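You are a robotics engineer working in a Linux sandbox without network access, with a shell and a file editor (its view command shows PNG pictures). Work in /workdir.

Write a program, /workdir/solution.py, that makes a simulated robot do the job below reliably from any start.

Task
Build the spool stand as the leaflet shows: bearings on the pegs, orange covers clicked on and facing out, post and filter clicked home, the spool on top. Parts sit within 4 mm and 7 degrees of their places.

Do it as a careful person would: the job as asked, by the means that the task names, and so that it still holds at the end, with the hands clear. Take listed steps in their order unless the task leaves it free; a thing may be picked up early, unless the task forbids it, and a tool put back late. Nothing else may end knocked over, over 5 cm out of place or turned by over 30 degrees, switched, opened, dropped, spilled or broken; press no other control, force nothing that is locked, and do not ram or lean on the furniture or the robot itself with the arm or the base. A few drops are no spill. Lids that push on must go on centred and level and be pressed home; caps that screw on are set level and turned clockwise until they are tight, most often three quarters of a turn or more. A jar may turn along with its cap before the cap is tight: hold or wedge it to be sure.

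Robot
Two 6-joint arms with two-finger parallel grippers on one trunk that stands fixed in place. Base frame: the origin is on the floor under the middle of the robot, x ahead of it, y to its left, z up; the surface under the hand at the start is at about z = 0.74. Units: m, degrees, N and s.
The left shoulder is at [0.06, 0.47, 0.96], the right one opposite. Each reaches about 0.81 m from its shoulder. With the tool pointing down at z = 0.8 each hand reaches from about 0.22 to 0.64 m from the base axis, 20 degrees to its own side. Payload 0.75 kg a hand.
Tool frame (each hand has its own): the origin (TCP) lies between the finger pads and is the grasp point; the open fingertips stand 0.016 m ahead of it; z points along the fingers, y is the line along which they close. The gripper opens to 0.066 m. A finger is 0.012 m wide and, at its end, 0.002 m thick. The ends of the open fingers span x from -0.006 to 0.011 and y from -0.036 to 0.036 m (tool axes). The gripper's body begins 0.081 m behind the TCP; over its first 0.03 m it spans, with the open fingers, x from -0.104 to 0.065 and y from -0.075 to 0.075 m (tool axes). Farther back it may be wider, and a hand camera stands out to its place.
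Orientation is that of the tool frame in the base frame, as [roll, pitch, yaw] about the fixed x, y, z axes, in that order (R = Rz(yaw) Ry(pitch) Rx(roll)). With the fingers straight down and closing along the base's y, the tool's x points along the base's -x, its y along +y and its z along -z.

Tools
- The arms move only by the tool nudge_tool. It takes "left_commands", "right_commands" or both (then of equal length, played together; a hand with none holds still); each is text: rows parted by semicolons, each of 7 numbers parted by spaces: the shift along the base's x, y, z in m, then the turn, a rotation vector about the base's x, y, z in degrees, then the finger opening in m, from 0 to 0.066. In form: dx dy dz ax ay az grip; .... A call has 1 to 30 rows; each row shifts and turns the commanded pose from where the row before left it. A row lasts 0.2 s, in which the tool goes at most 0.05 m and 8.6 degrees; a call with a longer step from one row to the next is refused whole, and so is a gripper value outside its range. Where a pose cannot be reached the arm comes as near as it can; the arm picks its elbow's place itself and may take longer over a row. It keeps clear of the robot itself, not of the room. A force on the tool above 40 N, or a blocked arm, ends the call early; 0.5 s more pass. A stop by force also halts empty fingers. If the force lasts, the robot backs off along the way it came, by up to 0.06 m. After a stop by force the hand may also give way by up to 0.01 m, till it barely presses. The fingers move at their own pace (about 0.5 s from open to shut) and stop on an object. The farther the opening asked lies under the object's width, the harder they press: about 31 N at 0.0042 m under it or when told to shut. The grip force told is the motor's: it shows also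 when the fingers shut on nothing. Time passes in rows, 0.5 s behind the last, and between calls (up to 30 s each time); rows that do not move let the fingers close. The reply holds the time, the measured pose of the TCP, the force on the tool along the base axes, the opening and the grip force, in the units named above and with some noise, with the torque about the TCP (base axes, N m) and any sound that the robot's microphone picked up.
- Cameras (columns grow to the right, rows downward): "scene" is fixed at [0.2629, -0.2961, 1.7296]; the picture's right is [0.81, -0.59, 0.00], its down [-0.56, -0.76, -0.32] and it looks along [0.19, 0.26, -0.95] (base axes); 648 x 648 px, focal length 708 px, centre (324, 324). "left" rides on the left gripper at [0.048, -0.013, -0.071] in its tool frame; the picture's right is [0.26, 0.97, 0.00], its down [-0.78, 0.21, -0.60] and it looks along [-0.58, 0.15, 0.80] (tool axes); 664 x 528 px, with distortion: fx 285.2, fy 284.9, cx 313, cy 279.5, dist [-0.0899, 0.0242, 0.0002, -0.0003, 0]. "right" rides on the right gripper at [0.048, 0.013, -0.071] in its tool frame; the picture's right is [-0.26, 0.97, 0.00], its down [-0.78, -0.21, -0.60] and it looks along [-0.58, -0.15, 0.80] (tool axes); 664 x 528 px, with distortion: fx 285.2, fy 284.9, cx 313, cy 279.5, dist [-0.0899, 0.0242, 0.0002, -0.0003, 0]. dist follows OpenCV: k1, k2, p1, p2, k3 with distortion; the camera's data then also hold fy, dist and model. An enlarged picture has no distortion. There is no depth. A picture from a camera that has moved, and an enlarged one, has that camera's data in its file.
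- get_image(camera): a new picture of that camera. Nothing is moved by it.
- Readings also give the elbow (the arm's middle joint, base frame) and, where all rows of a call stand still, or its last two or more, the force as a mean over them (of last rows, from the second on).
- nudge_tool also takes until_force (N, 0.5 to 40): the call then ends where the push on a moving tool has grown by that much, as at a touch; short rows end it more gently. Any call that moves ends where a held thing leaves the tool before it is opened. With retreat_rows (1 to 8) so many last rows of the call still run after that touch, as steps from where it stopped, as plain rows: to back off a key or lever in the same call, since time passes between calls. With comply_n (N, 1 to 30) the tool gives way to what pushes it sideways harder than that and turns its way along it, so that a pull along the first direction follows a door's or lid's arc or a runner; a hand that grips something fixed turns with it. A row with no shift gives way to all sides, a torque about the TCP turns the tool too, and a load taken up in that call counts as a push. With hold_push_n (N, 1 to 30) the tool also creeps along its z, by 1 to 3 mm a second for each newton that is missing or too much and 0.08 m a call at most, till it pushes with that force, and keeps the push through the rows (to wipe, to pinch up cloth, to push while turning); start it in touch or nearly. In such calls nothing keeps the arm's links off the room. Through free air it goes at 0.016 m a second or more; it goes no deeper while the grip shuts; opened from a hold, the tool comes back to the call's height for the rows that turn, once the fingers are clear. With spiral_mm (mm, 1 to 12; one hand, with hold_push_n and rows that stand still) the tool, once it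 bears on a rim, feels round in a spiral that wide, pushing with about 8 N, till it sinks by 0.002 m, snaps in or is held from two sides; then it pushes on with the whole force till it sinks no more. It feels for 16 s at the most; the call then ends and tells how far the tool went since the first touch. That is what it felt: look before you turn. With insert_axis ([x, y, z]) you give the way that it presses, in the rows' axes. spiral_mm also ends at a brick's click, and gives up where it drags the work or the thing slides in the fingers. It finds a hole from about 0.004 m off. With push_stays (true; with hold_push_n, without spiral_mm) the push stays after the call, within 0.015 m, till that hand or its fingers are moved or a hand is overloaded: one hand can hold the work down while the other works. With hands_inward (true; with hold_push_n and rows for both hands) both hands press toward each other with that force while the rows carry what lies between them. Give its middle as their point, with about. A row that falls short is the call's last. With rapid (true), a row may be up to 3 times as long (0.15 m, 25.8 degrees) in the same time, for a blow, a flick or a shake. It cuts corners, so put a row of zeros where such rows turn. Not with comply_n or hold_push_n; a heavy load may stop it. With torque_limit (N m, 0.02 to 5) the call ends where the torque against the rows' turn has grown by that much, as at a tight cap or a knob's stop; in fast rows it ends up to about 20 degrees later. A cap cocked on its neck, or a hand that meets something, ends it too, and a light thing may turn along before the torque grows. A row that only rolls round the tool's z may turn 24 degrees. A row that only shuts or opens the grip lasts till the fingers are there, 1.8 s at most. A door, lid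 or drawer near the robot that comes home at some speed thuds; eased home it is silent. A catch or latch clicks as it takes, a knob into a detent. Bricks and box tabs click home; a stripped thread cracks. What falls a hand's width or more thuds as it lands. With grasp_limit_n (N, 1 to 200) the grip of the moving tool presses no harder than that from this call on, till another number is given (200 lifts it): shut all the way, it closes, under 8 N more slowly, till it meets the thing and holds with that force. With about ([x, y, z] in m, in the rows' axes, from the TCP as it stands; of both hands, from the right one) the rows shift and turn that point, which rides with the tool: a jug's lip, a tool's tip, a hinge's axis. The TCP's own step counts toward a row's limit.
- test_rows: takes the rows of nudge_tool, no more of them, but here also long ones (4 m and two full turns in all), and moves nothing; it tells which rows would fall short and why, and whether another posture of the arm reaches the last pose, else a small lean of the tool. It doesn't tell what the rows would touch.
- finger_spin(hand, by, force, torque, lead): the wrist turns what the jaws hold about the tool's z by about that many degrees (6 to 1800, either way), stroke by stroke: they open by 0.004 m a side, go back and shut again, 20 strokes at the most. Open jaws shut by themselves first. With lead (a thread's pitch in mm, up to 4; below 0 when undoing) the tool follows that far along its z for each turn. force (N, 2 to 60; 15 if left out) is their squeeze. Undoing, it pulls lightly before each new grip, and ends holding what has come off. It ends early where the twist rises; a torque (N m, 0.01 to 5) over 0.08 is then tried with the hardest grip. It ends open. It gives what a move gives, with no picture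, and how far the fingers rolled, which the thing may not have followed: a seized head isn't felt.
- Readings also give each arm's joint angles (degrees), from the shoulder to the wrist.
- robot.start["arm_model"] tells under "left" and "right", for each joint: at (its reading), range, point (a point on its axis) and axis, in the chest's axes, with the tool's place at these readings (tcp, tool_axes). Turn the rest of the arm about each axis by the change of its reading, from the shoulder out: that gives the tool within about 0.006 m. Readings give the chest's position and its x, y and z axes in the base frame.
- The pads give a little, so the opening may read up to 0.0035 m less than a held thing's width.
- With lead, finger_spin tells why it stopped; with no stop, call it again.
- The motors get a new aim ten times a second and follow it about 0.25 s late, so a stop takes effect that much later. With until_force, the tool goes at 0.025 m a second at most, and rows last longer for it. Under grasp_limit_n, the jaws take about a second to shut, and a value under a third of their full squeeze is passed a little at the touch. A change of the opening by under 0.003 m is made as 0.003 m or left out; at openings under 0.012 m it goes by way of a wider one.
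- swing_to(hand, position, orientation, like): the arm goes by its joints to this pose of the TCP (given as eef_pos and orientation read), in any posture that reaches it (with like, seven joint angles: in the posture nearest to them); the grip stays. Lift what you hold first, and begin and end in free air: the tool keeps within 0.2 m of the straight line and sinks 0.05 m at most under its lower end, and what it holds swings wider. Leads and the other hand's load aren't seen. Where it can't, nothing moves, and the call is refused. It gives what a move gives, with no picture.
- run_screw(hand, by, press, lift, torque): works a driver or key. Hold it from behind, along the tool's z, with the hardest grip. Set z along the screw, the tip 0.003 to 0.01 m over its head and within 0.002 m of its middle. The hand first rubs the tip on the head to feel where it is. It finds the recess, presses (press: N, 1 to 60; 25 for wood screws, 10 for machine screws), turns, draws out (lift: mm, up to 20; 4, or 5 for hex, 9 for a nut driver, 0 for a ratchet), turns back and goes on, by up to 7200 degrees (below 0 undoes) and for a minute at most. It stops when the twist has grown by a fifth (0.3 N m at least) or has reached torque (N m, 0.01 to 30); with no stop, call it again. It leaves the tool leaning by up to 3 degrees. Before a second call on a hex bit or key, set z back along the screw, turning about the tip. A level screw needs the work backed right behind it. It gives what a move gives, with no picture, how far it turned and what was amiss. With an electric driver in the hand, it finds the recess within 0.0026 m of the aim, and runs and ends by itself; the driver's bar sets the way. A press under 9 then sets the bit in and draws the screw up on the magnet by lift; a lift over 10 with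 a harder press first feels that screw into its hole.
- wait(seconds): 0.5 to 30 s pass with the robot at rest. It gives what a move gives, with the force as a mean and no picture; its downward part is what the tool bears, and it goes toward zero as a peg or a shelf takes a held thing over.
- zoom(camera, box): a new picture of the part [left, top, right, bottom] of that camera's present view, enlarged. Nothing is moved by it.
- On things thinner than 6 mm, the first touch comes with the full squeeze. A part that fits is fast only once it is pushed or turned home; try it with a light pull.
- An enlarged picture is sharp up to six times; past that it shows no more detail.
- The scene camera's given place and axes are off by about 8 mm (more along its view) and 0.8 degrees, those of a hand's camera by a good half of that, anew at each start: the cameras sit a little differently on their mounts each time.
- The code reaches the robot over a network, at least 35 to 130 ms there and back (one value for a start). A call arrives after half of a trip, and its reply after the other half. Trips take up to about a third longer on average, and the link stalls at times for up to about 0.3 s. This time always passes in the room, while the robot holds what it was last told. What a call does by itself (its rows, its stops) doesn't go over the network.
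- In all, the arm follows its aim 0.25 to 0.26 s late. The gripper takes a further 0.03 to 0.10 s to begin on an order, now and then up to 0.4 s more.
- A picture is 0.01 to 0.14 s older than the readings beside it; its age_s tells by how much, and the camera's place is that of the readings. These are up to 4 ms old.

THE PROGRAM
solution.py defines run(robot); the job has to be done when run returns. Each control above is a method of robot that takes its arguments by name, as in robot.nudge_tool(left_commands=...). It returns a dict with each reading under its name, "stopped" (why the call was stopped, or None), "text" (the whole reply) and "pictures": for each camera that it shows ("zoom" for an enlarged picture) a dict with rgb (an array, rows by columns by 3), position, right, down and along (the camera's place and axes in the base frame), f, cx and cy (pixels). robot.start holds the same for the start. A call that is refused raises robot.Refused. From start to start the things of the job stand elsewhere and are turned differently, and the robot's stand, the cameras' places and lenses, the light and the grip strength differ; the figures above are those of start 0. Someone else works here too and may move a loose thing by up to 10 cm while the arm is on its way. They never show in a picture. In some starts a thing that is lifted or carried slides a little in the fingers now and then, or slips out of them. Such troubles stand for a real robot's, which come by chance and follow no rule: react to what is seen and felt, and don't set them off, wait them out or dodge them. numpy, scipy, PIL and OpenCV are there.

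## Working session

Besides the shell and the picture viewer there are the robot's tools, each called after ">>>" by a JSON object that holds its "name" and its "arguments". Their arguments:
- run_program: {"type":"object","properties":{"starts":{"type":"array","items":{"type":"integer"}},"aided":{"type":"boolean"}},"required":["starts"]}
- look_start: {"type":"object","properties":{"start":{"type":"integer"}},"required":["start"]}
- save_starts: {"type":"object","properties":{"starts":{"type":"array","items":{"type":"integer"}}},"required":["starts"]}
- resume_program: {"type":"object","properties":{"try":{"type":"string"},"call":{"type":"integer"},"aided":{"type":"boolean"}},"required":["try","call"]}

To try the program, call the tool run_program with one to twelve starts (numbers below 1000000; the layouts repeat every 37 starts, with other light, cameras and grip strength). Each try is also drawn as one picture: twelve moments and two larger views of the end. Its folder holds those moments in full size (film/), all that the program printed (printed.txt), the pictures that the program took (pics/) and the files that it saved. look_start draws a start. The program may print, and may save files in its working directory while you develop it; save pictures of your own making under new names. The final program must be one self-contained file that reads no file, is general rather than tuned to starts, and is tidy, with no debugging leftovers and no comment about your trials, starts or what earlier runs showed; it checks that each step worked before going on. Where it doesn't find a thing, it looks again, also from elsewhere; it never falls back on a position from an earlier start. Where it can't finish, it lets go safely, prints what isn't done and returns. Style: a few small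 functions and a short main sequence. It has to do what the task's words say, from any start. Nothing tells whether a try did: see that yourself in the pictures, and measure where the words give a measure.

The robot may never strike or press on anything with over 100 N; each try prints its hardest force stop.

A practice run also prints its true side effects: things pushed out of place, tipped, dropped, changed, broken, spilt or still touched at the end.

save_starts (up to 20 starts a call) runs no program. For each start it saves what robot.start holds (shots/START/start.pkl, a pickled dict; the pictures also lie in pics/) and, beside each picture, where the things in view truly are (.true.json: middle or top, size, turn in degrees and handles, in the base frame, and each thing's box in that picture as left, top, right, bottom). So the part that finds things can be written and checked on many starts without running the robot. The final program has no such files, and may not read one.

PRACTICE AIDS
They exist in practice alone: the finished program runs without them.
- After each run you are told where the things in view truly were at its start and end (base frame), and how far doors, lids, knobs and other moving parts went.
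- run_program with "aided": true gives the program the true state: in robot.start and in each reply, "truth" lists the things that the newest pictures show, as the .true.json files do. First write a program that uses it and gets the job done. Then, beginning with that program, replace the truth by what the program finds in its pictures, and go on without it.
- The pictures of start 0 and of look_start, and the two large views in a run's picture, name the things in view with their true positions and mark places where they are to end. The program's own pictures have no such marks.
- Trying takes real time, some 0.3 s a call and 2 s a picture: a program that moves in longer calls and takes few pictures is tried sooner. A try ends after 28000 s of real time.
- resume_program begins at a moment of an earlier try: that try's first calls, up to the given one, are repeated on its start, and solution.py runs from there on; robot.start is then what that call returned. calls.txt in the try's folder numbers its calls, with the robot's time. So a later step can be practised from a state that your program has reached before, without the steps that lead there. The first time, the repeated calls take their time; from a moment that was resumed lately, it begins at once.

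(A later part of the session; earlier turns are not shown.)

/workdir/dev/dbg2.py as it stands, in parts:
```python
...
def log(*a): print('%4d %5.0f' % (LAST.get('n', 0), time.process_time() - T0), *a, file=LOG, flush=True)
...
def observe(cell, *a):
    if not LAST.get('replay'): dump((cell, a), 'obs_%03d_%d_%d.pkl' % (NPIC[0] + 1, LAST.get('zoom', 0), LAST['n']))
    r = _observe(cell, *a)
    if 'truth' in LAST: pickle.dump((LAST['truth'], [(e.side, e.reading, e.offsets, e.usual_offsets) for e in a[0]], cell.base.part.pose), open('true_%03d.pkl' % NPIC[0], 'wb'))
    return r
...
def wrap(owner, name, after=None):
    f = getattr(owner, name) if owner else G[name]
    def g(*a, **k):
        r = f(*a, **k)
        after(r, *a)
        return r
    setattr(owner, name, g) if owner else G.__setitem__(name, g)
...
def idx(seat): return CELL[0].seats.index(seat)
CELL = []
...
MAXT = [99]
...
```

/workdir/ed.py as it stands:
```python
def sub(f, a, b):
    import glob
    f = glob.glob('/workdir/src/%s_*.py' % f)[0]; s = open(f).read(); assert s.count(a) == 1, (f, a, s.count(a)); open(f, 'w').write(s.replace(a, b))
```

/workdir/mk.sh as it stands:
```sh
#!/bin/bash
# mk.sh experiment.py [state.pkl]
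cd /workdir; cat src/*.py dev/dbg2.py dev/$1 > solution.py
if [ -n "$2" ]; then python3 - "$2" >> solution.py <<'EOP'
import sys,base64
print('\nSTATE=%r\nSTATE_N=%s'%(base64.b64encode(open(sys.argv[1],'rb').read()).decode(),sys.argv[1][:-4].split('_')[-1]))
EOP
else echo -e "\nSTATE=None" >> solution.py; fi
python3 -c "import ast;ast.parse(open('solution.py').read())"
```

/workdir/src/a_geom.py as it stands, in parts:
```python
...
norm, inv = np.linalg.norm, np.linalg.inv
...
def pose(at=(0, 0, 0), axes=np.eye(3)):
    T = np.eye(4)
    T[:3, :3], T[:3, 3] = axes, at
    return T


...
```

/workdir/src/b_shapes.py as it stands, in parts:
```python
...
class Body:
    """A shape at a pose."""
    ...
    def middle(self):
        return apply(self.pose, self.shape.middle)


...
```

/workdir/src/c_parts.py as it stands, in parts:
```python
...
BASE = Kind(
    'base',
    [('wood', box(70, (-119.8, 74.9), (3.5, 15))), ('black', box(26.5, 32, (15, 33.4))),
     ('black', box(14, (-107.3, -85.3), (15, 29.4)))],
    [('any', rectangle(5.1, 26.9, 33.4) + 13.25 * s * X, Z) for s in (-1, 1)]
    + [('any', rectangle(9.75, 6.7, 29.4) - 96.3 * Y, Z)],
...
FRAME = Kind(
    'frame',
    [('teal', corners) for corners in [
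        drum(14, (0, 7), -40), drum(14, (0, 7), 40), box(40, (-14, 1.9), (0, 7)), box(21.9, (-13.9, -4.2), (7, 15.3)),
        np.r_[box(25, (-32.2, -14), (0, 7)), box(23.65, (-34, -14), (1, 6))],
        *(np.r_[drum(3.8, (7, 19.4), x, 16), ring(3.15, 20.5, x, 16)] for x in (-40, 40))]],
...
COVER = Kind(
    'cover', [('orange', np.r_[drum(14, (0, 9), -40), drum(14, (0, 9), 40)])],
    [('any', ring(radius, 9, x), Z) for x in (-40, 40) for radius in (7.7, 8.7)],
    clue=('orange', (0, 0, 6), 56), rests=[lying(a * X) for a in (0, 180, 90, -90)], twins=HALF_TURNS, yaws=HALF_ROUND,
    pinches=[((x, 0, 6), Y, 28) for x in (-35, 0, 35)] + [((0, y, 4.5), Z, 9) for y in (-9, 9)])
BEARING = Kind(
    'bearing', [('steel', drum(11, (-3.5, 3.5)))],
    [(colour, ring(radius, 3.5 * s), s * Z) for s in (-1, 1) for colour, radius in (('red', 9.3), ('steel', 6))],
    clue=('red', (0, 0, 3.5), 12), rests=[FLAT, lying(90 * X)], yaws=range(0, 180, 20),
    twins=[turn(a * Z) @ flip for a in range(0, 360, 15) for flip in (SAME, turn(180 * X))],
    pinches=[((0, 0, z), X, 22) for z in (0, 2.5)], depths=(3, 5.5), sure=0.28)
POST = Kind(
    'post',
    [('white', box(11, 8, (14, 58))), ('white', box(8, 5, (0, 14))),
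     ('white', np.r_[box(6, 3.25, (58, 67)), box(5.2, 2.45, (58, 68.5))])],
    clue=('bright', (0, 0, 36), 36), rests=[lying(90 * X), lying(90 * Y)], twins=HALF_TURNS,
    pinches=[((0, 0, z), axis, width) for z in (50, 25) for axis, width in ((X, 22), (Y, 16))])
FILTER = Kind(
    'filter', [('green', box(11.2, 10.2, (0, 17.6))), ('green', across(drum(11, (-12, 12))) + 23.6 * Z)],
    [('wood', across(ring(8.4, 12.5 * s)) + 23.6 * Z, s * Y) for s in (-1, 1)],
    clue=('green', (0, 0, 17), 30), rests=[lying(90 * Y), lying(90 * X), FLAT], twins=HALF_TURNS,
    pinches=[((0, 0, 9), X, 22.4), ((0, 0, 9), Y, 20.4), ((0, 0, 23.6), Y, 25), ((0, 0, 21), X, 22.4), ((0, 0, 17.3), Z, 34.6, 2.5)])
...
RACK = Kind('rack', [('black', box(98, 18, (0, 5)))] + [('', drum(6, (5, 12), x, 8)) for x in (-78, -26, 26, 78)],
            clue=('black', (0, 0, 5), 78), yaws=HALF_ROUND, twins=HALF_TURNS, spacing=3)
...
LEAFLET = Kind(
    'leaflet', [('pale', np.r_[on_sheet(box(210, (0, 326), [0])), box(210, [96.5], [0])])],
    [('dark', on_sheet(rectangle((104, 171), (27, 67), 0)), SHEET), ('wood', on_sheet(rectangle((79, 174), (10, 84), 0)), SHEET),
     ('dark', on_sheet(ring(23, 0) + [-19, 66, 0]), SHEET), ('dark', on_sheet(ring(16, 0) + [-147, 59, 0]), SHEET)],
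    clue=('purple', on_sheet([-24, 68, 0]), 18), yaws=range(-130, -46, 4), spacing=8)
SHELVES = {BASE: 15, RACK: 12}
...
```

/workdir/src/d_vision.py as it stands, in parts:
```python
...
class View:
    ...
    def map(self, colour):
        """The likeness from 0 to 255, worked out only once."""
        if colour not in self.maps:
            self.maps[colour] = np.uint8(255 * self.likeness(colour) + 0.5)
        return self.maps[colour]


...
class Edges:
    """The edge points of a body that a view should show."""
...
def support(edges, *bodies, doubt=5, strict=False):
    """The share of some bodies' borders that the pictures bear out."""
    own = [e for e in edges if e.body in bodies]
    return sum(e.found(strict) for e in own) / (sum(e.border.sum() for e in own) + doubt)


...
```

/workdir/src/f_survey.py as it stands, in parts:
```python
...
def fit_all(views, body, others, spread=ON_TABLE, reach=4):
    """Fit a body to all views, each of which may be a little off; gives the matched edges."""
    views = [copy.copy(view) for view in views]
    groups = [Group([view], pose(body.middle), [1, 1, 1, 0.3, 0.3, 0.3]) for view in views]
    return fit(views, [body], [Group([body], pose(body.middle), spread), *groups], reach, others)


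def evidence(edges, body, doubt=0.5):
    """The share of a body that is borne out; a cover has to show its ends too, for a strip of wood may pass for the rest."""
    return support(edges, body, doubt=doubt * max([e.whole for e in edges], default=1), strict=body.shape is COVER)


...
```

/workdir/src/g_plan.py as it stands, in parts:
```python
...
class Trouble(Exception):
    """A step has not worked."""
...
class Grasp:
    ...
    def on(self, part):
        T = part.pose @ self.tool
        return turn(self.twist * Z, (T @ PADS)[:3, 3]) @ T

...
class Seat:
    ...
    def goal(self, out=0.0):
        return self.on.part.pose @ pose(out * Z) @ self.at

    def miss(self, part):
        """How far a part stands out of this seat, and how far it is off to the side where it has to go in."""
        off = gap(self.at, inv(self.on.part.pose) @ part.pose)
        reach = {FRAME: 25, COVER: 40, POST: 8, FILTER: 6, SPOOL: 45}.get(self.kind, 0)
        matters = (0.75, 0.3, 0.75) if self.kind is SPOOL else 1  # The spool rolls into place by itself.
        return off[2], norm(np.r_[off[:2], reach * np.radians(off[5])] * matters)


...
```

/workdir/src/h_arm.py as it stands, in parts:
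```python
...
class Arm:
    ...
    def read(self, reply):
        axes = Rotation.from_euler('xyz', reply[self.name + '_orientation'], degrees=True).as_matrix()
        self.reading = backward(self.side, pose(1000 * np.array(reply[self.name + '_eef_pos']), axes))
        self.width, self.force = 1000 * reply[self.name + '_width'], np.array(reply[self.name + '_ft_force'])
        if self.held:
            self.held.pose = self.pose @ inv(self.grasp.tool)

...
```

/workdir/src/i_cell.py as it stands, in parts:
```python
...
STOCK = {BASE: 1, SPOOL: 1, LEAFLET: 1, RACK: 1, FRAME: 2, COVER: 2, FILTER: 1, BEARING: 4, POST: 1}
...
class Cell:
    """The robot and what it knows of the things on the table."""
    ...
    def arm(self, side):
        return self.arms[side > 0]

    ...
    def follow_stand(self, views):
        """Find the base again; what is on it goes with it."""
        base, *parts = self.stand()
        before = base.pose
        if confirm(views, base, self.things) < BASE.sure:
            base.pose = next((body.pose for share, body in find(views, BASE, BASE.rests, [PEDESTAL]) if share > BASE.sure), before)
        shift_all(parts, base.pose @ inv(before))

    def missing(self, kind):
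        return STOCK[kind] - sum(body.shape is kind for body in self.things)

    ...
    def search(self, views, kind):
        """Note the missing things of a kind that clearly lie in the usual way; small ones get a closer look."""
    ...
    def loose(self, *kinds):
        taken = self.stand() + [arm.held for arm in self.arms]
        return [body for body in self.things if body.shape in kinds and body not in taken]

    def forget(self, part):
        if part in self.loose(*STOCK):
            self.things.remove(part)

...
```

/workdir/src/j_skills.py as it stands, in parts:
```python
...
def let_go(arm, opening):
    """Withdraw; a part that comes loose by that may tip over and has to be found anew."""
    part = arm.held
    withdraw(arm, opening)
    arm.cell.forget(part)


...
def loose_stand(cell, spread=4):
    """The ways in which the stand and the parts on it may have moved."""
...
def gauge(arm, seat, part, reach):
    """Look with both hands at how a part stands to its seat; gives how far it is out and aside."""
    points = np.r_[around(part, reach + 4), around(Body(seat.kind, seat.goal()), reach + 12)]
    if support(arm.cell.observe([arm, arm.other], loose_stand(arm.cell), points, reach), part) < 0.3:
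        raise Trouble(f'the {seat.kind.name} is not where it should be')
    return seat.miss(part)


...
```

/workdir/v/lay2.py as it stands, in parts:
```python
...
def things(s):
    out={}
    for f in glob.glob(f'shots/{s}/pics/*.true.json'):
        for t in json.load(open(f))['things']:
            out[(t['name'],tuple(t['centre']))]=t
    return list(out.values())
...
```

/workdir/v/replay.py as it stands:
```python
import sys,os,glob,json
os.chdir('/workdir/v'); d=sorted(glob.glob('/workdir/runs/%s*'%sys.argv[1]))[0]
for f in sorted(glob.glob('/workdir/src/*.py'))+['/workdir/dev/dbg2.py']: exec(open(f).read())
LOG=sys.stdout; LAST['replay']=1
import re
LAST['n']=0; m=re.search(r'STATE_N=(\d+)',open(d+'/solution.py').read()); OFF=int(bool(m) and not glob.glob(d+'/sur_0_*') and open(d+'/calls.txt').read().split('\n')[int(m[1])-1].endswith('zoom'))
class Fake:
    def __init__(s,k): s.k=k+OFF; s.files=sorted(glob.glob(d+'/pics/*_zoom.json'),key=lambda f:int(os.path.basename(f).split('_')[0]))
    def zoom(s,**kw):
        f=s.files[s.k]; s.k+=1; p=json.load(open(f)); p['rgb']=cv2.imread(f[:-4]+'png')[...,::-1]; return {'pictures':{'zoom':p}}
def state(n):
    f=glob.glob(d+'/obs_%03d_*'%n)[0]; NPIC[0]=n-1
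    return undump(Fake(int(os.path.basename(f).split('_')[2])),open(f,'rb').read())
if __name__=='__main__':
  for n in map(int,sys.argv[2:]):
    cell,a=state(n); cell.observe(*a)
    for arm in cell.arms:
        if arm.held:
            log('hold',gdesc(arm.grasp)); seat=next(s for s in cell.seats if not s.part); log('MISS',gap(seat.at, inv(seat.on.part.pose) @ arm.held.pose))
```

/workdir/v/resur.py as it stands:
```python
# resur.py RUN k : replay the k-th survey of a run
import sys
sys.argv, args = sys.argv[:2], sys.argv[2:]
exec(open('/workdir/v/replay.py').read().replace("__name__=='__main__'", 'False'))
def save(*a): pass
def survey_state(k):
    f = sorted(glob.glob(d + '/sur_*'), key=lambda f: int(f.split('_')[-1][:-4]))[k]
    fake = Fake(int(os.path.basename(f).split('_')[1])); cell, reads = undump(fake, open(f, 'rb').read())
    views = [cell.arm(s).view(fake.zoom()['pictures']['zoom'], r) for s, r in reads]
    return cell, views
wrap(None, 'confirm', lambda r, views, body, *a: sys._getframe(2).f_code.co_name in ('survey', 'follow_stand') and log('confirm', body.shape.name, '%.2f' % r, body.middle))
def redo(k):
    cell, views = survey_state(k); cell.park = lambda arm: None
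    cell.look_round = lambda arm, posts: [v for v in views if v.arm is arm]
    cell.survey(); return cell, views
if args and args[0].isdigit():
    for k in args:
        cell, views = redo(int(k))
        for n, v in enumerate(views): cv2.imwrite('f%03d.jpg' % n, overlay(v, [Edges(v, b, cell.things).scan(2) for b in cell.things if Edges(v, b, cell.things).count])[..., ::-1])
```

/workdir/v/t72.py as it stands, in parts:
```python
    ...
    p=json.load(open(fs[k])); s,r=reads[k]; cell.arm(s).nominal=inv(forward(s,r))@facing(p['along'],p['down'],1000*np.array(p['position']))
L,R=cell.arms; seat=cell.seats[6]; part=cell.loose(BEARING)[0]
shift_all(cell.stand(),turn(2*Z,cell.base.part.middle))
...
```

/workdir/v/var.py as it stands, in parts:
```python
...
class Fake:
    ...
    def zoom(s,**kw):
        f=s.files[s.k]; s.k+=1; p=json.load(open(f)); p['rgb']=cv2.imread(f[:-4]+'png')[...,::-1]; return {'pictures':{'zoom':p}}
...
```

```bash
cd /workdir/v && sed -i 's/^L,R=cell.arms;/R,L=cell.arms;/' t72.py && export OMP_NUM_THREADS=1 OPENBLAS_NUM_THREADS=1; python3 t72.py 2>&1 | cut -c1-260
```

```text
   0     0   fit f001  bea 0.78 bea[-1.7 -0.1 -0.  0. -0.1 0.1] R[-1.1 -0.1 0.5 -0.2 1.7 0.3]
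   0     0   fit f002  bea 0.92 bea[ 1.9 -0.3 0.1 0.  0.5 0.2]
   0     0   fit f003  bea 0.93 bea[-0.3 -0.3 0.1 -0.  0.2 -0.9]
   0     1 at [-6.4  1.7 14.2] z [ 0.7 -0.2 -0.7] y [0.3 1.  0. ] w 22 tw 0 [1.1 0.1 1.8 0.4 0.1 7.4]
   0     1   fit f004  bea 0.89 bea[ 0.6 -0.1 0.4 -0.1 -0.9 0.1]
   0     1   hold right at [-6.1  1.8 15. ] z [ 0.7 -0.2 -0.7] y [ 0.3  1.  -0. ] w 22 tw 0
   0     1   fit f005  bas 0.94 fra 0.97 fra 0.91 bea 0.33 bea 0.61 cov 0.92 bea 0.44 bea 0.73 bas[-1.1 -0.4 0. -0.  0. -0.7] fra[ 0.4 0.3 0.8 2.  0.1 -0. ] fra[ 0.2 -0.  1.4 2.6 0.4 -0.3]
   0     2   fit f006  bas 0.94 fra 0.97 fra 0.90 bea 0.50 bea 0.55 cov 0.92 fra[-0.  0.2 0.8 1.8 -0.3 -0.6] fra[ 0.1 -0.3 0.9 2.7 -0.2 -0.2] L[-0.4 -2.5 1.9 -0.8 -0.6 -0.3]
   0     3   fit f007  bas 0.94 fra 0.98 fra 0.96 bea 0.38 bea 0.32 cov 0.96 bea 0.45 bea 0.85 fin 0.61 fra[ 0.1 0.5 0.9 2. -0.1 -0. ] fra[ 0.6 0.4 1.3 2.3 0.1 -0.1] R[-0.3 -1.1 0.2 -0.4 0.1 0.2] L[-0.7 0.6 -1.  0.  0.3 0.3]
   0     3 MISS [ 1.9 -0.5 18.   0.8 -0.2  0.1] tilt 93 92
   0     4   fit f008  bas 0.94 fra 0.98 fra 0.95 bea 0.41 bea 0.33 cov 0.96 bea 0.39 bea 0.85 fin 0.55 fra[ 0.1 0.5 0.9 2. -0.1 0. ] fra[ 0.6 0.3 1.3 2.3 0. -0.1]
   0     4 MISS [ 0.6  2.3 17.3  0.2 -0.1  0.1] tilt 93 92
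   0     5   fit f009  bas 0.92 fra 0.98 fra 0.93 bea 0.46 bea 0.36 cov 0.96 bea 0.23 bea 0.87 fin 0.65 fra[ 0.1 0.5 0.9 2. -0.1 -0. ] fra[ 0.5 0.1 0.8 1.3 0.3 -0.1]
   0     5 MISS [-0.6 -0.1 13.6  1.8  0.1 -0.1] tilt 93 91
   0     5   fit f010  bas 0.93 fra 0.98 fra 0.91 bea 0.44 bea 0.10 cov 0.95 bea 0.29 bea 0.89 fin 0.64 fra[ 0.2 0.4 0.9 2. -0.  0. ] fra[ 0.3 0.9 -0.2 -0.9 0.4 0.2]
   0     5 MISS [-0.5 -0.9 12.1  3.9 -1.2  0.1] tilt 93 89
   0     6   fit f011  bas 0.95 fra 0.97 fra 0.93 bea 0.49 bea 0.00 cov 0.95 bea 0.33 bea 0.91 fin 0.61 fra[ 0.3 0.3 1.  1.9 -0.  0. ] fra[ 0.4 1.2 -1.6 -3.7 0.2 -0.1]
   0     6 MISS [-0.4 -1.1 12.   5.  -0.3  0.3] tilt 91 86
   0     7   fit f012  bas 0.96 fra 0.96 fra 0.93 bea 0.47 bea 0.00 cov 0.95 bea 0.27 bea 0.86 fra[0.4 0.2 0.9 1.9 0. 0.1] fra[ 0.2 1.4 -1.9 -4.5 0.2 0.1]
   0     7 MISS [-0.3 -0.9 11.9  1.4 -0.5  0.1] tilt 87 85
   0     8   fit f013  bas 0.95 fra 0.96 fra 0.93 bea 0.38 bea 0.10 cov 0.95 bea 0.26 bea 0.86 fra[0.4 0.1 1. 1.8 0.1 0.1] fra[ 0.1 1.6 -2. -4.7 0.2 0.3]
   0     8 MISS [-0.2 -0.8 11.9  1.5 -1.   0.3] tilt 87 85
   0     9   fit f014  bas 0.98 fra 0.99 fra 0.95 bea 0.50 bea 0.33 cov 0.96 bea 0.29 bea 0.29 fra[ 0.1 0.5 0.9 1.9 -0.  0. ] fra[ 0.3 0.4 1.5 2.3 0.2 -0.1] bea[ 0.1 0. -4.2 -0.7 0.4 0.2]
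   0     9 TROUBLE the bearing is not where it should be < gauge < g
Traceback (most recent call last):
  File "/workdir/v/t72.py", line 34, in <module>
    F.at(661,L,R); check_seated(L,seat)
                   ~~~~~~~~~~~~^^^^^^^^
  File "<string>", line 291, in check_seated
  File "<string>", line 55, in g
  File "<string>", line 223, in gauge
Trouble: the bearing is not where it should be
```

View /workdir/v/f014.jpg

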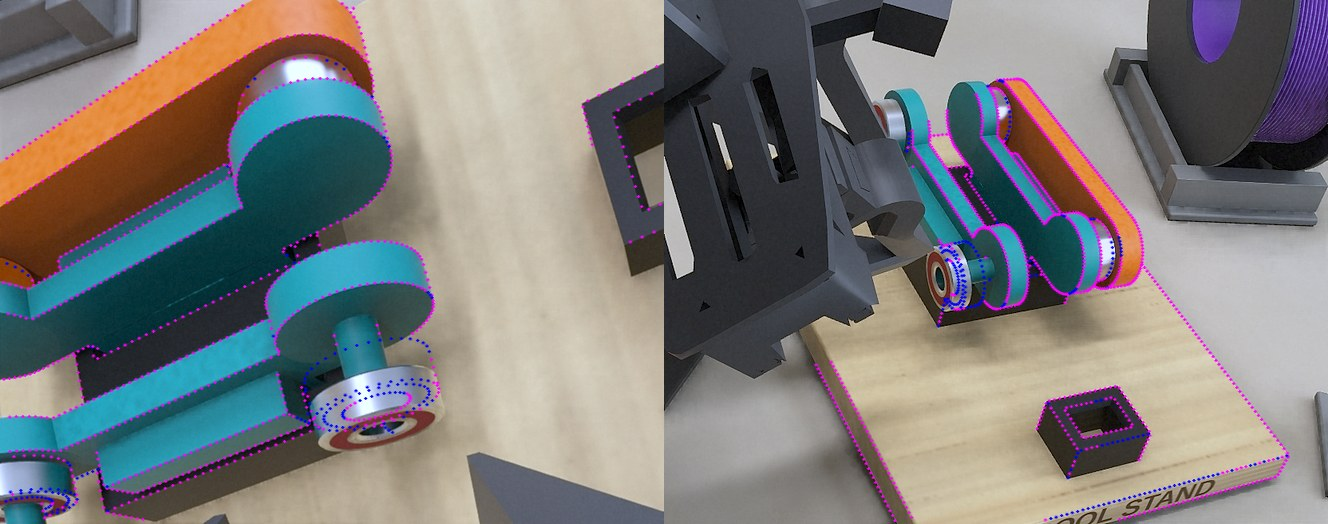

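```bash
cd /workdir && cat > v/t73.py <<'EOF'
# replay all seated checks: one look against two
import sys,glob
A=sys.argv[1:]; runs=sorted(glob.glob('/workdir/runs/%s*'%A[0]))[int(A[1])::2]
sys.argv=['x','060_start30']
exec(open('/workdir/v/resur.py').read())
import io
def show(*a): pass
LOG=io.StringIO()
for d in runs:
    if not os.path.exists(d+'/log.txt') or not glob.glob(d+'/sur_0_*'): continue
    obs=sorted((int(f.split('_')[-1][:-4]),int(os.path.basename(f).split('_')[1])) for f in glob.glob(d+'/obs_*'))
    for f in sorted(glob.glob(d+'/state_in*')):
        k,n=map(int,re.search(r'in(\d+)_(\d+)',os.path.basename(f)).groups())
        if not 2<=k<=7: continue
        o=next((o for c,o in obs if c>n),None)
        if o is None: continue
        cell,a=state(o); seat=cell.seats[k]
        if not seat.part or len(a[0])<2: continue
        if not hasattr(cell.arms[0],'doubt'): continue
        own=inv(seat.on.part.pose)@seat.part.pose; m0=seat.miss(seat.part); k0=cell.robot.k; p0=seat.goal()[:3,3]
        s1=support(cell.observe(a[0],loose_stand(cell),a[2],4),seat.part); m1=seat.miss(seat.part); spring=norm(seat.goal()[:3,3]-p0)
        seat.part.pose=seat.on.part.pose@own; cell.robot.k=k0
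        s2=support(cell.observe(a[0],loose_stand(cell),a[2],4),seat.part); m2=seat.miss(seat.part)
        print(d[-12:],k,'f%03d'%o,'spring %.1f before %.1f | %.2f %.1f %.1f | %.2f %.1f %.1f'%(spring,m0[0],s1,*m1,s2,*m2),'<<<'*int(abs(s1-s2)>.1 or s2<.5),flush=True)
EOF
cd v; export OMP_NUM_THREADS=1 OPENBLAS_NUM_THREADS=1; (timeout 560 python3 t73.py '0[456][06789]' 0 > o0.txt 2>&1 & timeout 560 python3 t73.py '0[456][06789]' 1 > o1.txt 2>&1; wait); cat o0.txt o1.txt | wc -l; grep -h "<<<\|Error" o0.txt o1.txt | sort; tail -3 o0.txt o1.txt 2>/dev/null; cat o0.txt o1.txt | sort -k5 -n -r | head
```

```text
20
IndexError: list index out of range
IndexError: list index out of range
Traceback (most recent call last):
Traceback (most recent call last):
IndexError: list index out of range
IndexError: list index out of range
  File "<string>", line 43, in observe
  File "<string>", line 43, in observe
  File "<string>", line 169, in look
  File "<string>", line 169, in look
  File "<string>", line 153, in observe
  File "<string>", line 153, in observe
```

```bash
cd /workdir/v; sed -i "s|or not glob.glob(d+'/sur_0_\*'): continue|or not glob.glob(d+'/sur_0_*') or not glob.glob(d+'/pics/*zoom.png'): continue|" t73.py; for r in ../runs/*; do [ $(ls $r/pics 2>/dev/null | grep -c zoom.png) -gt 50 ] && echo -n "$(basename $r) "; done; echo; export OMP_NUM_THREADS=1 OPENBLAS_NUM_THREADS=1; (timeout 560 python3 t73.py '0[456]' 0 > o0.txt 2>&1 & timeout 560 python3 t73.py '0[456]' 1 > o1.txt 2>&1; wait); cat o0.txt o1.txt | wc -l; grep -h "<<<\|Error" o0.txt o1.txt | sort; echo; cat o0.txt o1.txt | sort -k5 -n -r | head
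```

```text
053_start149 053_start151 054_start153 054_start155 054_start157 054_start159 054_start161 054_start163 054_start165 055_start150 055_start152 055_start154 055_start156 055_start158 055_start160 055_start162 056_start168 056_start169 056_start170 056_start171 056_start172 056_start173 056_start174 058_start171 058_start187 058_start189 058_start192 058_start194 058_start196 058_start199 059_start27 059_start28 059_start29 059_start30 059_start31 060_start30 060_start67 
91
/060_start67 6 f159 spring 3.1 before 11.9 | 0.31 9.0 0.9 | 0.88 12.0 0.8 <<<
056_start169 7 f171 spring 2.2 before 1.4 | 0.12 2.4 0.4 | 0.11 2.5 0.5 <<<

056_start170 2 f068 spring 3.9 before 11.9 | 0.93 11.9 0.5 | 0.94 11.9 0.5 
058_start171 3 f110 spring 3.5 before 11.6 | 0.64 11.7 0.5 | 0.65 11.8 0.6 
056_start173 2 f072 spring 3.5 before 12.0 | 0.83 12.0 0.8 | 0.83 12.0 0.8 
056_start168 2 f068 spring 3.5 before 12.1 | 0.80 12.2 0.8 | 0.80 12.2 0.9 
058_start194 2 f076 spring 3.3 before 11.9 | 0.82 11.8 0.7 | 0.82 11.8 0.8 
058_start189 6 f164 spring 3.3 before 11.9 | 0.87 12.1 0.6 | 0.87 12.1 0.6 
056_start174 2 f075 spring 3.2 before 12.3 | 0.91 12.0 0.9 | 0.91 12.0 0.9 
/060_start67 6 f159 spring 3.1 before 11.9 | 0.31 9.0 0.9 | 0.88 12.0 0.8 <<<
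058_start196 7 f191 spring 3.0 before 1.3 | 0.75 1.6 0.5 | 0.81 1.6 0.4 
058_start189 2 f084 spring 3.0 before 12.0 | 0.92 12.3 0.6 | 0.93 12.2 0.7 
```

```bash
cd /workdir && cat > _e.py <<'EOF'
from ed import sub
sub('j', '''    try:
        out, aside = gauge(arm, seat, seat.part, 4)
        if out > seat.stop + 3 or aside > 3:
            raise Trouble(f'the {seat.kind.name} has not stayed in its seat')
    except Trouble:
        seat.part = None
        raise
''', '''    part, own = seat.part, inv(seat.on.part.pose) @ seat.part.pose
    if seat.on.kind is FRAME:  # A frame springs back when the push ends and takes the part along, so it is found first.
        with contextlib.suppress(Trouble):
            gauge(arm, seat, part, 4)
        part.pose = seat.on.part.pose @ own
    with contextlib.suppress(Trouble):
        gauge(arm, seat, part, 4)
        if seat.holds(part):
            return
    seat.part = None
    raise Trouble(f'the {seat.kind.name} has not stayed in its seat')
''')
sub('j', "if seat.kind in (POST, FILTER):", "if seat.kind in PRESSED:")
sub('c', "SHELVES = {BASE: 15, RACK: 12}\n", "PRESSED, SHELVES = (POST, FILTER), {BASE: 15, RACK: 12}\n")
sub('g', '''        return off[2], norm(np.r_[off[:2], reach * np.radians(off[5])] * matters)
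''', '''        return off[2], norm(np.r_[off[:2], reach * np.radians(off[5])] * matters)

    def holds(self, part):
        out, aside = self.miss(part)
        return out < self.stop + 3 and aside < 3
''')
sub('f', '''def confirm(views''', '''def close_evidence(edges):
    """The same where the first edges are from an enlarged view, which counts as much as all the others."""
    return (evidence(edges[:1], edges[0].body, 0.02) + evidence(edges[1:], edges[0].body)) / 2


def confirm(views''')
sub('f', '''            return (evidence(edges[:1], edges[0].body, 0.02) + evidence(edges[1:], edges[0].body)) / 2, edges[0].body
''', '''            return close_evidence(edges), edges[0].body
''')
sub('i', '''        for kind in filter(self.missing, STOCK):
            self.search(views, kind)
''', '''        for seat in self.seats:
            if seat.tried and not seat.part and self.missing(seat.kind):
                self.search_seat(views, seat)
        for kind in filter(self.missing, STOCK):
            self.search(views, kind)
''')
sub('i', '''    def search_fallen(self''', '''    def search_seat(self, views, seat):
        """Note a missing part that has stayed in its seat; it counts as loose unless it is home or can be pinched home."""
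        guesses = [Body(seat.kind, seat.goal(out)) for out in np.arange(0, seat.depth + 2, 3)]
        views = [self.look_closer(views, guesses[-1]), *views]
        edges = max((fit_all(views, guess, self.things, [2] * 6) for guess in guesses), key=merit)
        if edges and close_evidence(edges) > 0.55:
            self.things.append(part := edges[0].body)
            if seat.on.kind is FRAME or seat.holds(part) and (self.snaps or seat.kind not in PRESSED):
                seat.part = part

    def search_fallen(self''')
EOF
python3 _e.py && cat > v/t74.py <<'EOF'
# seat search on stored surveys: the last filled seat and the first empty one
import sys,glob
A=sys.argv[1:]; runs=sorted(glob.glob('/workdir/runs/%s*'%A[0]))[int(A[1])::2]
sys.argv=['x','060_start30']
exec(open('/workdir/v/resur.py').read())
import io
LOG=io.StringIO()
def look_closer(self, views, body): return max((Edges(view, body, self.things) for view in views), key=lambda e: e.scale * (e.count / (e.whole + 1)) ** 2).view
Cell.look_closer=look_closer
wrap(None,'close_evidence',lambda r,e: LAST.update(ev=(r,e[0].body)))
for d in runs:
    if not os.path.exists(d+'/log.txt') or not glob.glob(d+'/sur_0_*') or not glob.glob(d+'/pics/*zoom.png'): continue
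    seen=set()
    for k in range(len(glob.glob(d+'/sur_*'))):
        if k==0: continue
        cell,views=survey_state(k)
        if not cell.base.part or any(a.held for a in cell.arms): continue
        n=next((i for i,s in enumerate(cell.seats) if not s.part),None)
        if n is None or n in seen: continue
        seen.add(n); cell.follow_stand(views); out=[]
        for b in cell.loose(*STOCK):
            if b.middle[2]>775 and b.shape in (BEARING,COVER,FRAME,FILTER) or b.middle[2]>830 and b.shape is not LEAFLET: cell.things.remove(b)
        for i in [n,n-1][:1+(n>0)]:
            s=cell.seats[i]; keep=list(cell.things); was=s.part
            if was: cell.things.remove(was); s.part=None
            LAST['ev']=(0,None); cell.search_seat(views,s); r,b=LAST['ev']
            out+=['|','FULL ' if was else 'empty',i,s.kind.name,'%.2f'%r,b and '%.1f %.1f'%s.miss(b)]
            cell.things=keep; s.part=was
        print(d[-12:],k,*out,flush=True)
EOF
cd v; export OMP_NUM_THREADS=1 OPENBLAS_NUM_THREADS=1; (timeout 560 python3 t74.py '0[56]' 0 > o0.txt 2>&1 & timeout 560 python3 t74.py '0[56]' 1 > o1.txt 2>&1; wait); cat o0.txt o1.txt | sort -k5 -n
```

```text
053_start149 1 | empty 0 frame 0.00 12.0 0.0
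053_start151 1 | empty 0 frame 0.00 0.0 0.0
054_start153 1 | empty 0 frame 0.00 6.0 0.0
054_start155 1 | empty 0 frame 0.00 0.0 0.0
054_start157 1 | empty 0 frame 0.00 -0.0 0.0
054_start159 1 | empty 0 frame 0.00 12.0 0.0
054_start161 1 | empty 0 frame 0.00 0.0 0.0
054_start163 1 | empty 0 frame 0.00 15.0 0.0
054_start165 1 | empty 0 frame 0.00 0.0 0.0
055_start150 1 | empty 0 frame 0.00 0.0 0.0
055_start152 1 | empty 0 frame 0.00 6.0 0.0
055_start154 1 | empty 0 frame 0.00 0.0 0.0
055_start156 1 | empty 0 frame 0.00 0.0 0.0
055_start158 1 | empty 0 frame 0.00 6.0 0.0
055_start160 1 | empty 0 frame 0.00 0.0 0.0
055_start162 1 | empty 0 frame 0.00 6.0 0.0
056_start169 1 | empty 0 frame 0.00 0.0 0.0
056_start171 1 | empty 0 frame 0.00 3.0 0.0
056_start174 1 | empty 0 frame 0.00 0.0 0.0
056_start171 8 | empty 1 frame 0.17 20.0 5.0 | FULL  0 frame 0.89 -1.3 9.5
058_start171 1 | empty 1 frame 0.22 20.8 2.4 | FULL  0 frame 0.86 -0.9 1.0
058_start187 1 | empty 1 frame 0.00 0.0 0.2 | FULL  0 frame 0.88 0.4 0.5
058_start196 1 | empty 4 cover 0.01 0.1 1.9 | FULL  3 bearing 0.57 0.5 0.8
056_start169 2 | empty 7 cover 0.10 2.5 2.0 | FULL  6 bearing 0.52 0.8 0.7
056_start172 1 | empty 7 cover 0.01 -0.2 2.9 | FULL  6 bearing 0.47 0.8 0.7
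058_start189 1 | empty 7 cover 0.00 0.0 0.0 | FULL  6 bearing 0.61 -2.0 1.8
```

```bash
cd /workdir/v; sed -i 's/for i in \[n,n-1\]\[:1+(n>0)\]:/for i in [i for i,s in enumerate(cell.seats) if not s.part and s.on.part and n]:/' t74.py; export OMP_NUM_THREADS=1 OPENBLAS_NUM_THREADS=1; (timeout 560 python3 t74.py '05[68]' 0 > o0.txt 2>&1 & timeout 560 python3 t74.py '05[68]' 1 > o1.txt 2>&1; wait); cat o0.txt o1.txt | sed 's/empty//g'; cat ../dev/m16.py
```

```text
056_start172 1 |  7 cover 0.01 -0.2 2.9 |  8 post 0.22 2.6 0.4 |  10 spool 0.11 -2.4 1.1
056_start174 1
058_start187 1 |  1 frame 0.00 0.0 0.2 |  2 bearing 0.34 -0.3 0.7 |  3 bearing 0.29 0.4 2.8 |  4 cover 0.01 1.7 5.4 |  8 post 0.13 -1.7 2.9 |  10 spool 0.13 3.1 0.6
058_start196 1 |  4 cover 0.01 0.1 1.9 |  5 bearing 0.20 -0.9 0.9 |  6 bearing 0.28 1.9 1.1 |  7 cover 0.00 1.0 2.8 |  8 post 0.17 3.0 2.7 |  10 spool 0.05 2.7 0.9
056_start169 1
056_start169 2 |  7 cover 0.10 2.5 2.0 |  8 post 0.27 2.6 3.5 |  10 spool 0.13 1.4 1.1
056_start171 1
056_start171 8 |  1 frame 0.17 20.0 5.0 |  2 bearing 0.27 -1.8 0.9 |  3 bearing 0.28 0.0 2.3 |  4 cover 0.00 -2.0 3.0 |  8 post 0.10 -1.7 2.0 |  10 spool 0.07 -2.2 1.1
058_start171 1 |  1 frame 0.22 20.8 2.4 |  2 bearing 0.51 -1.1 2.6 |  3 bearing 0.38 -1.6 1.3 |  4 cover 0.00 0.0 0.0 |  8 post 0.11 5.8 2.5 |  10 spool 0.08 -1.8 0.7
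058_start189 1 |  7 cover 0.00 0.0 0.0 |  8 post 0.24 -3.1 4.5 |  10 spool 0.07 0.6 1.7
MAXT[0] = 70
DROP = {'n': -1, 'had': set()}; INITIAL = []; TRUE = {}; RNG = []
_follow = Arm.follow
def follow(s, stops, learn=1.0):
    names = [f.name for f in traceback.extract_stack()]
    if s.held and not s.other.held and ('travel' in names or 'pick' in names) and 'free_hands' not in names and DROP['n'] > 0:
        DROP['n'] -= 1
        if DROP['n'] == 0 or names[-3] == 'carry':
            DROP['n'] = -1; DROP['had'].add(s.held.shape)
            path = [s.q, *stops]; u = RNG[0].uniform(.05, .999) * len(stops); k = int(u)
            _follow(s, [*stops[:k], path[k] + (u - k) * (path[k + 1] - path[k])], learn); log('DROP', s.held.shape.name, s.held.middle)
            with contextlib.suppress(Trouble): held, s.held = s.held, None; s.grip(min(66, s.width + 6)); s.grip(s.opening)
            s.held = held; s.grip(0)
    return _follow(s, stops, learn)
Arm.follow = follow
_loose = Cell.loose
def loose(cell, *kinds):
    r = _loose(cell, *kinds)
    return [b for b in r if b not in INITIAL] if sys._getframe(1).f_code.co_name == 'pick_one' and kinds[0] in DROP['had'] else r
Cell.loose = loose
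@contextlib.contextmanager
def virtual(seat):
    before = seat.on.part; seat.on.part = before or Body(seat.on.kind, seat.on.goal())
    try: yield
    finally: seat.on.part = before
_route = route
def route(h, c, seat, o):
    with virtual(seat): return _route(h, c, seat, o)
_picture = Arm.picture
def picture(s, points=None):
    r = _picture(s, points); TRUE.update({t['name']: t for t in LAST.get('truth', [])}); return r
Arm.picture = picture
_survey = Cell.survey
def survey(cell, farther=False):
    TRUE.clear(); _survey(cell, farther); pickle.dump(TRUE, open('truth_%d.pkl' % LAST['n'], 'wb'))
    for t in TRUE.values():
        if INITIAL and DROP['kind'].name in t['name'] and all(norm(b.middle - np.array(t['centre']) * 1e3) > 12 for b in INITIAL if b in cell.things): log('TRUE', t['name'], np.array(t['centre']) * 1e3, t.get('yaw'), t.get('tilt'))
    for b in cell.things:
        if INITIAL and b not in INITIAL and b.shape is DROP['kind']: log('SEEN', b.shape.name, b.middle, b.pose[2, :3].round(2).tolist())
Cell.survey = survey
def carry(cell, seat):
    arm = fetch(cell, seat); part = arm.held
    with virtual(seat):
        arm.grasp = choose(placings(arm.side, [(0, arm.grasp.twin(t)) for t in part.shape.twins], seat, cell.obstacles(part), 1), 'offer')
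        part.pose = arm.pose @ inv(arm.grasp.tool); goal = pose(45 * Z) @ seat.goal(seat.depth + 8) @ arm.grasp.tool
    cell.park(arm.other)
    if DROP['n'] < 0:
        log('RECOVERED', seat.kind.name); DROP['left'] -= 1
        if DROP['left'] == 0: return set_down(arm)
        DROP['n'] = 1
    arm.travel(goal)
def experiment(robot):
    cell = Cell(robot); RNG.append(np.random.default_rng(int(abs(robot.start['pictures']['left']['rgb'].sum()))))
    persist(cell, take_stock, tries=3); INITIAL.extend(cell.things)
    persist(cell, slide_base, handy_place(cell.base.part, cell.obstacles(cell.base.part)), tries=3)
    if RNG[0].random() < .5: FILTER.pinches[-1] = (*FILTER.pinches[-1][:3], -0.2); log('RESULT zpinch')
    for k in [9, 8, 2, RNG[0].choice([0, 10])]:
        seat = cell.seats[k]; DROP.update(n=RNG[0].choice([2, 3, 3]), left=1 if k == 10 else 2, kind=seat.kind)
        log('RESULT', seat.kind.name, persist(cell, carry, seat, tries=7))
        if k < 10:
            with contextlib.suppress(Trouble): free_hands(cell, False); cell.survey()
```

```bash
cd /workdir && cat > _e.py <<'EOF'
from ed import sub
sub('i', "np.arange(0, seat.depth + 2, 3)]", "np.linspace(seat.stop - 1, seat.depth + 2, 7)]")
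EOF
python3 _e.py; cd v; export OMP_NUM_THREADS=1 OPENBLAS_NUM_THREADS=1; (timeout 560 python3 t74.py '05[68]' 0 > o0.txt 2>&1 & timeout 560 python3 t74.py '05[68]' 1 > o1.txt 2>&1; wait); cat o0.txt o1.txt | sed 's/empty//g'; cd ..; cat > dev/m19.py <<'EOF'
MAXT[0] = 24
LOSE = {}
def plan():
    if not LOSE:
        k = int(CELL[0].robot.start['pictures']['left']['rgb'].sum()) % 2
        LOSE.update({'in': set([(0, 2, 4, 6, 8, 9), (1, 3, 5, 7, 9, 10)][k]), 'after': set([(9,), (8,)][k])})
    return LOSE
_start_in = start_in
def start_in(arm, seat):
    _start_in(arm, seat)
    if idx(seat) in plan()['in']:
        LOSE['in'].remove(idx(seat)); let_go(arm, arm.width + 12); raise KeyError
_place = place
def place(arm, seat):
    try: _place(arm, seat)
    except KeyError: raise Trouble('forced loss of %d' % idx(seat))
    if idx(seat) in plan()['after']:
        LOSE['after'].remove(idx(seat)); part, seat.part = seat.part, None; arm.cell.forget(part); raise Trouble('forced doubt of %d' % idx(seat))
EOF
cat >> dev/dbg2.py <<'EOF'
def after_close(r, edges):
    if sys._getframe(2).f_code.co_name == 'search_seat':
        log('SEAT SEARCH %.2f' % r, '%.1f %.1f' % sys._getframe(2).f_locals['seat'].miss(edges[0].body)); show(edges[:2], [], 'seat')
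wrap(None, 'close_evidence', after_close)
EOF
./mk.sh m19.py
```

```text
056_start172 1 |  7 cover 0.01 -0.2 2.9 |  8 post 0.21 2.8 0.4 |  10 spool 0.13 4.8 1.6
056_start174 1
058_start187 1 |  1 frame 0.00 -3.8 2.7 |  2 bearing 0.22 8.4 3.4 |  3 bearing 0.21 12.3 0.3 |  4 cover 0.01 -0.7 5.7 |  8 post 0.12 -1.9 2.6 |  10 spool 0.12 3.6 0.4
058_start196 1 |  4 cover 0.01 0.1 1.9 |  5 bearing 0.26 8.6 1.0 |  6 bearing 0.25 8.0 2.5 |  7 cover 0.00 0.2 3.0 |  8 post 0.06 -0.3 4.9 |  10 spool 0.05 5.8 1.1
056_start169 1
056_start169 2 |  7 cover 0.09 2.4 1.6 |  8 post 0.17 11.9 1.6 |  10 spool 0.13 2.3 1.1
056_start171 1
056_start171 8 |  1 frame 0.17 19.3 6.3 |  2 bearing 0.20 9.2 1.8 |  3 bearing 0.31 7.6 2.0 |  4 cover 0.00 -2.0 3.0 |  8 post 0.10 -2.0 2.7 |  10 spool 0.07 -2.6 0.8
058_start171 1 |  1 frame 0.32 22.2 3.4 |  2 bearing 0.11 5.5 0.6 |  3 bearing 0.17 6.6 1.4 |  4 cover 0.00 0.0 0.0 |  8 post 0.09 -1.1 2.2 |  10 spool 0.07 -1.0 0.7
058_start189 1 |  7 cover 0.00 0.0 0.0 |  8 post 0.22 -5.1 4.2 |  10 spool 0.08 1.3 1.7
```

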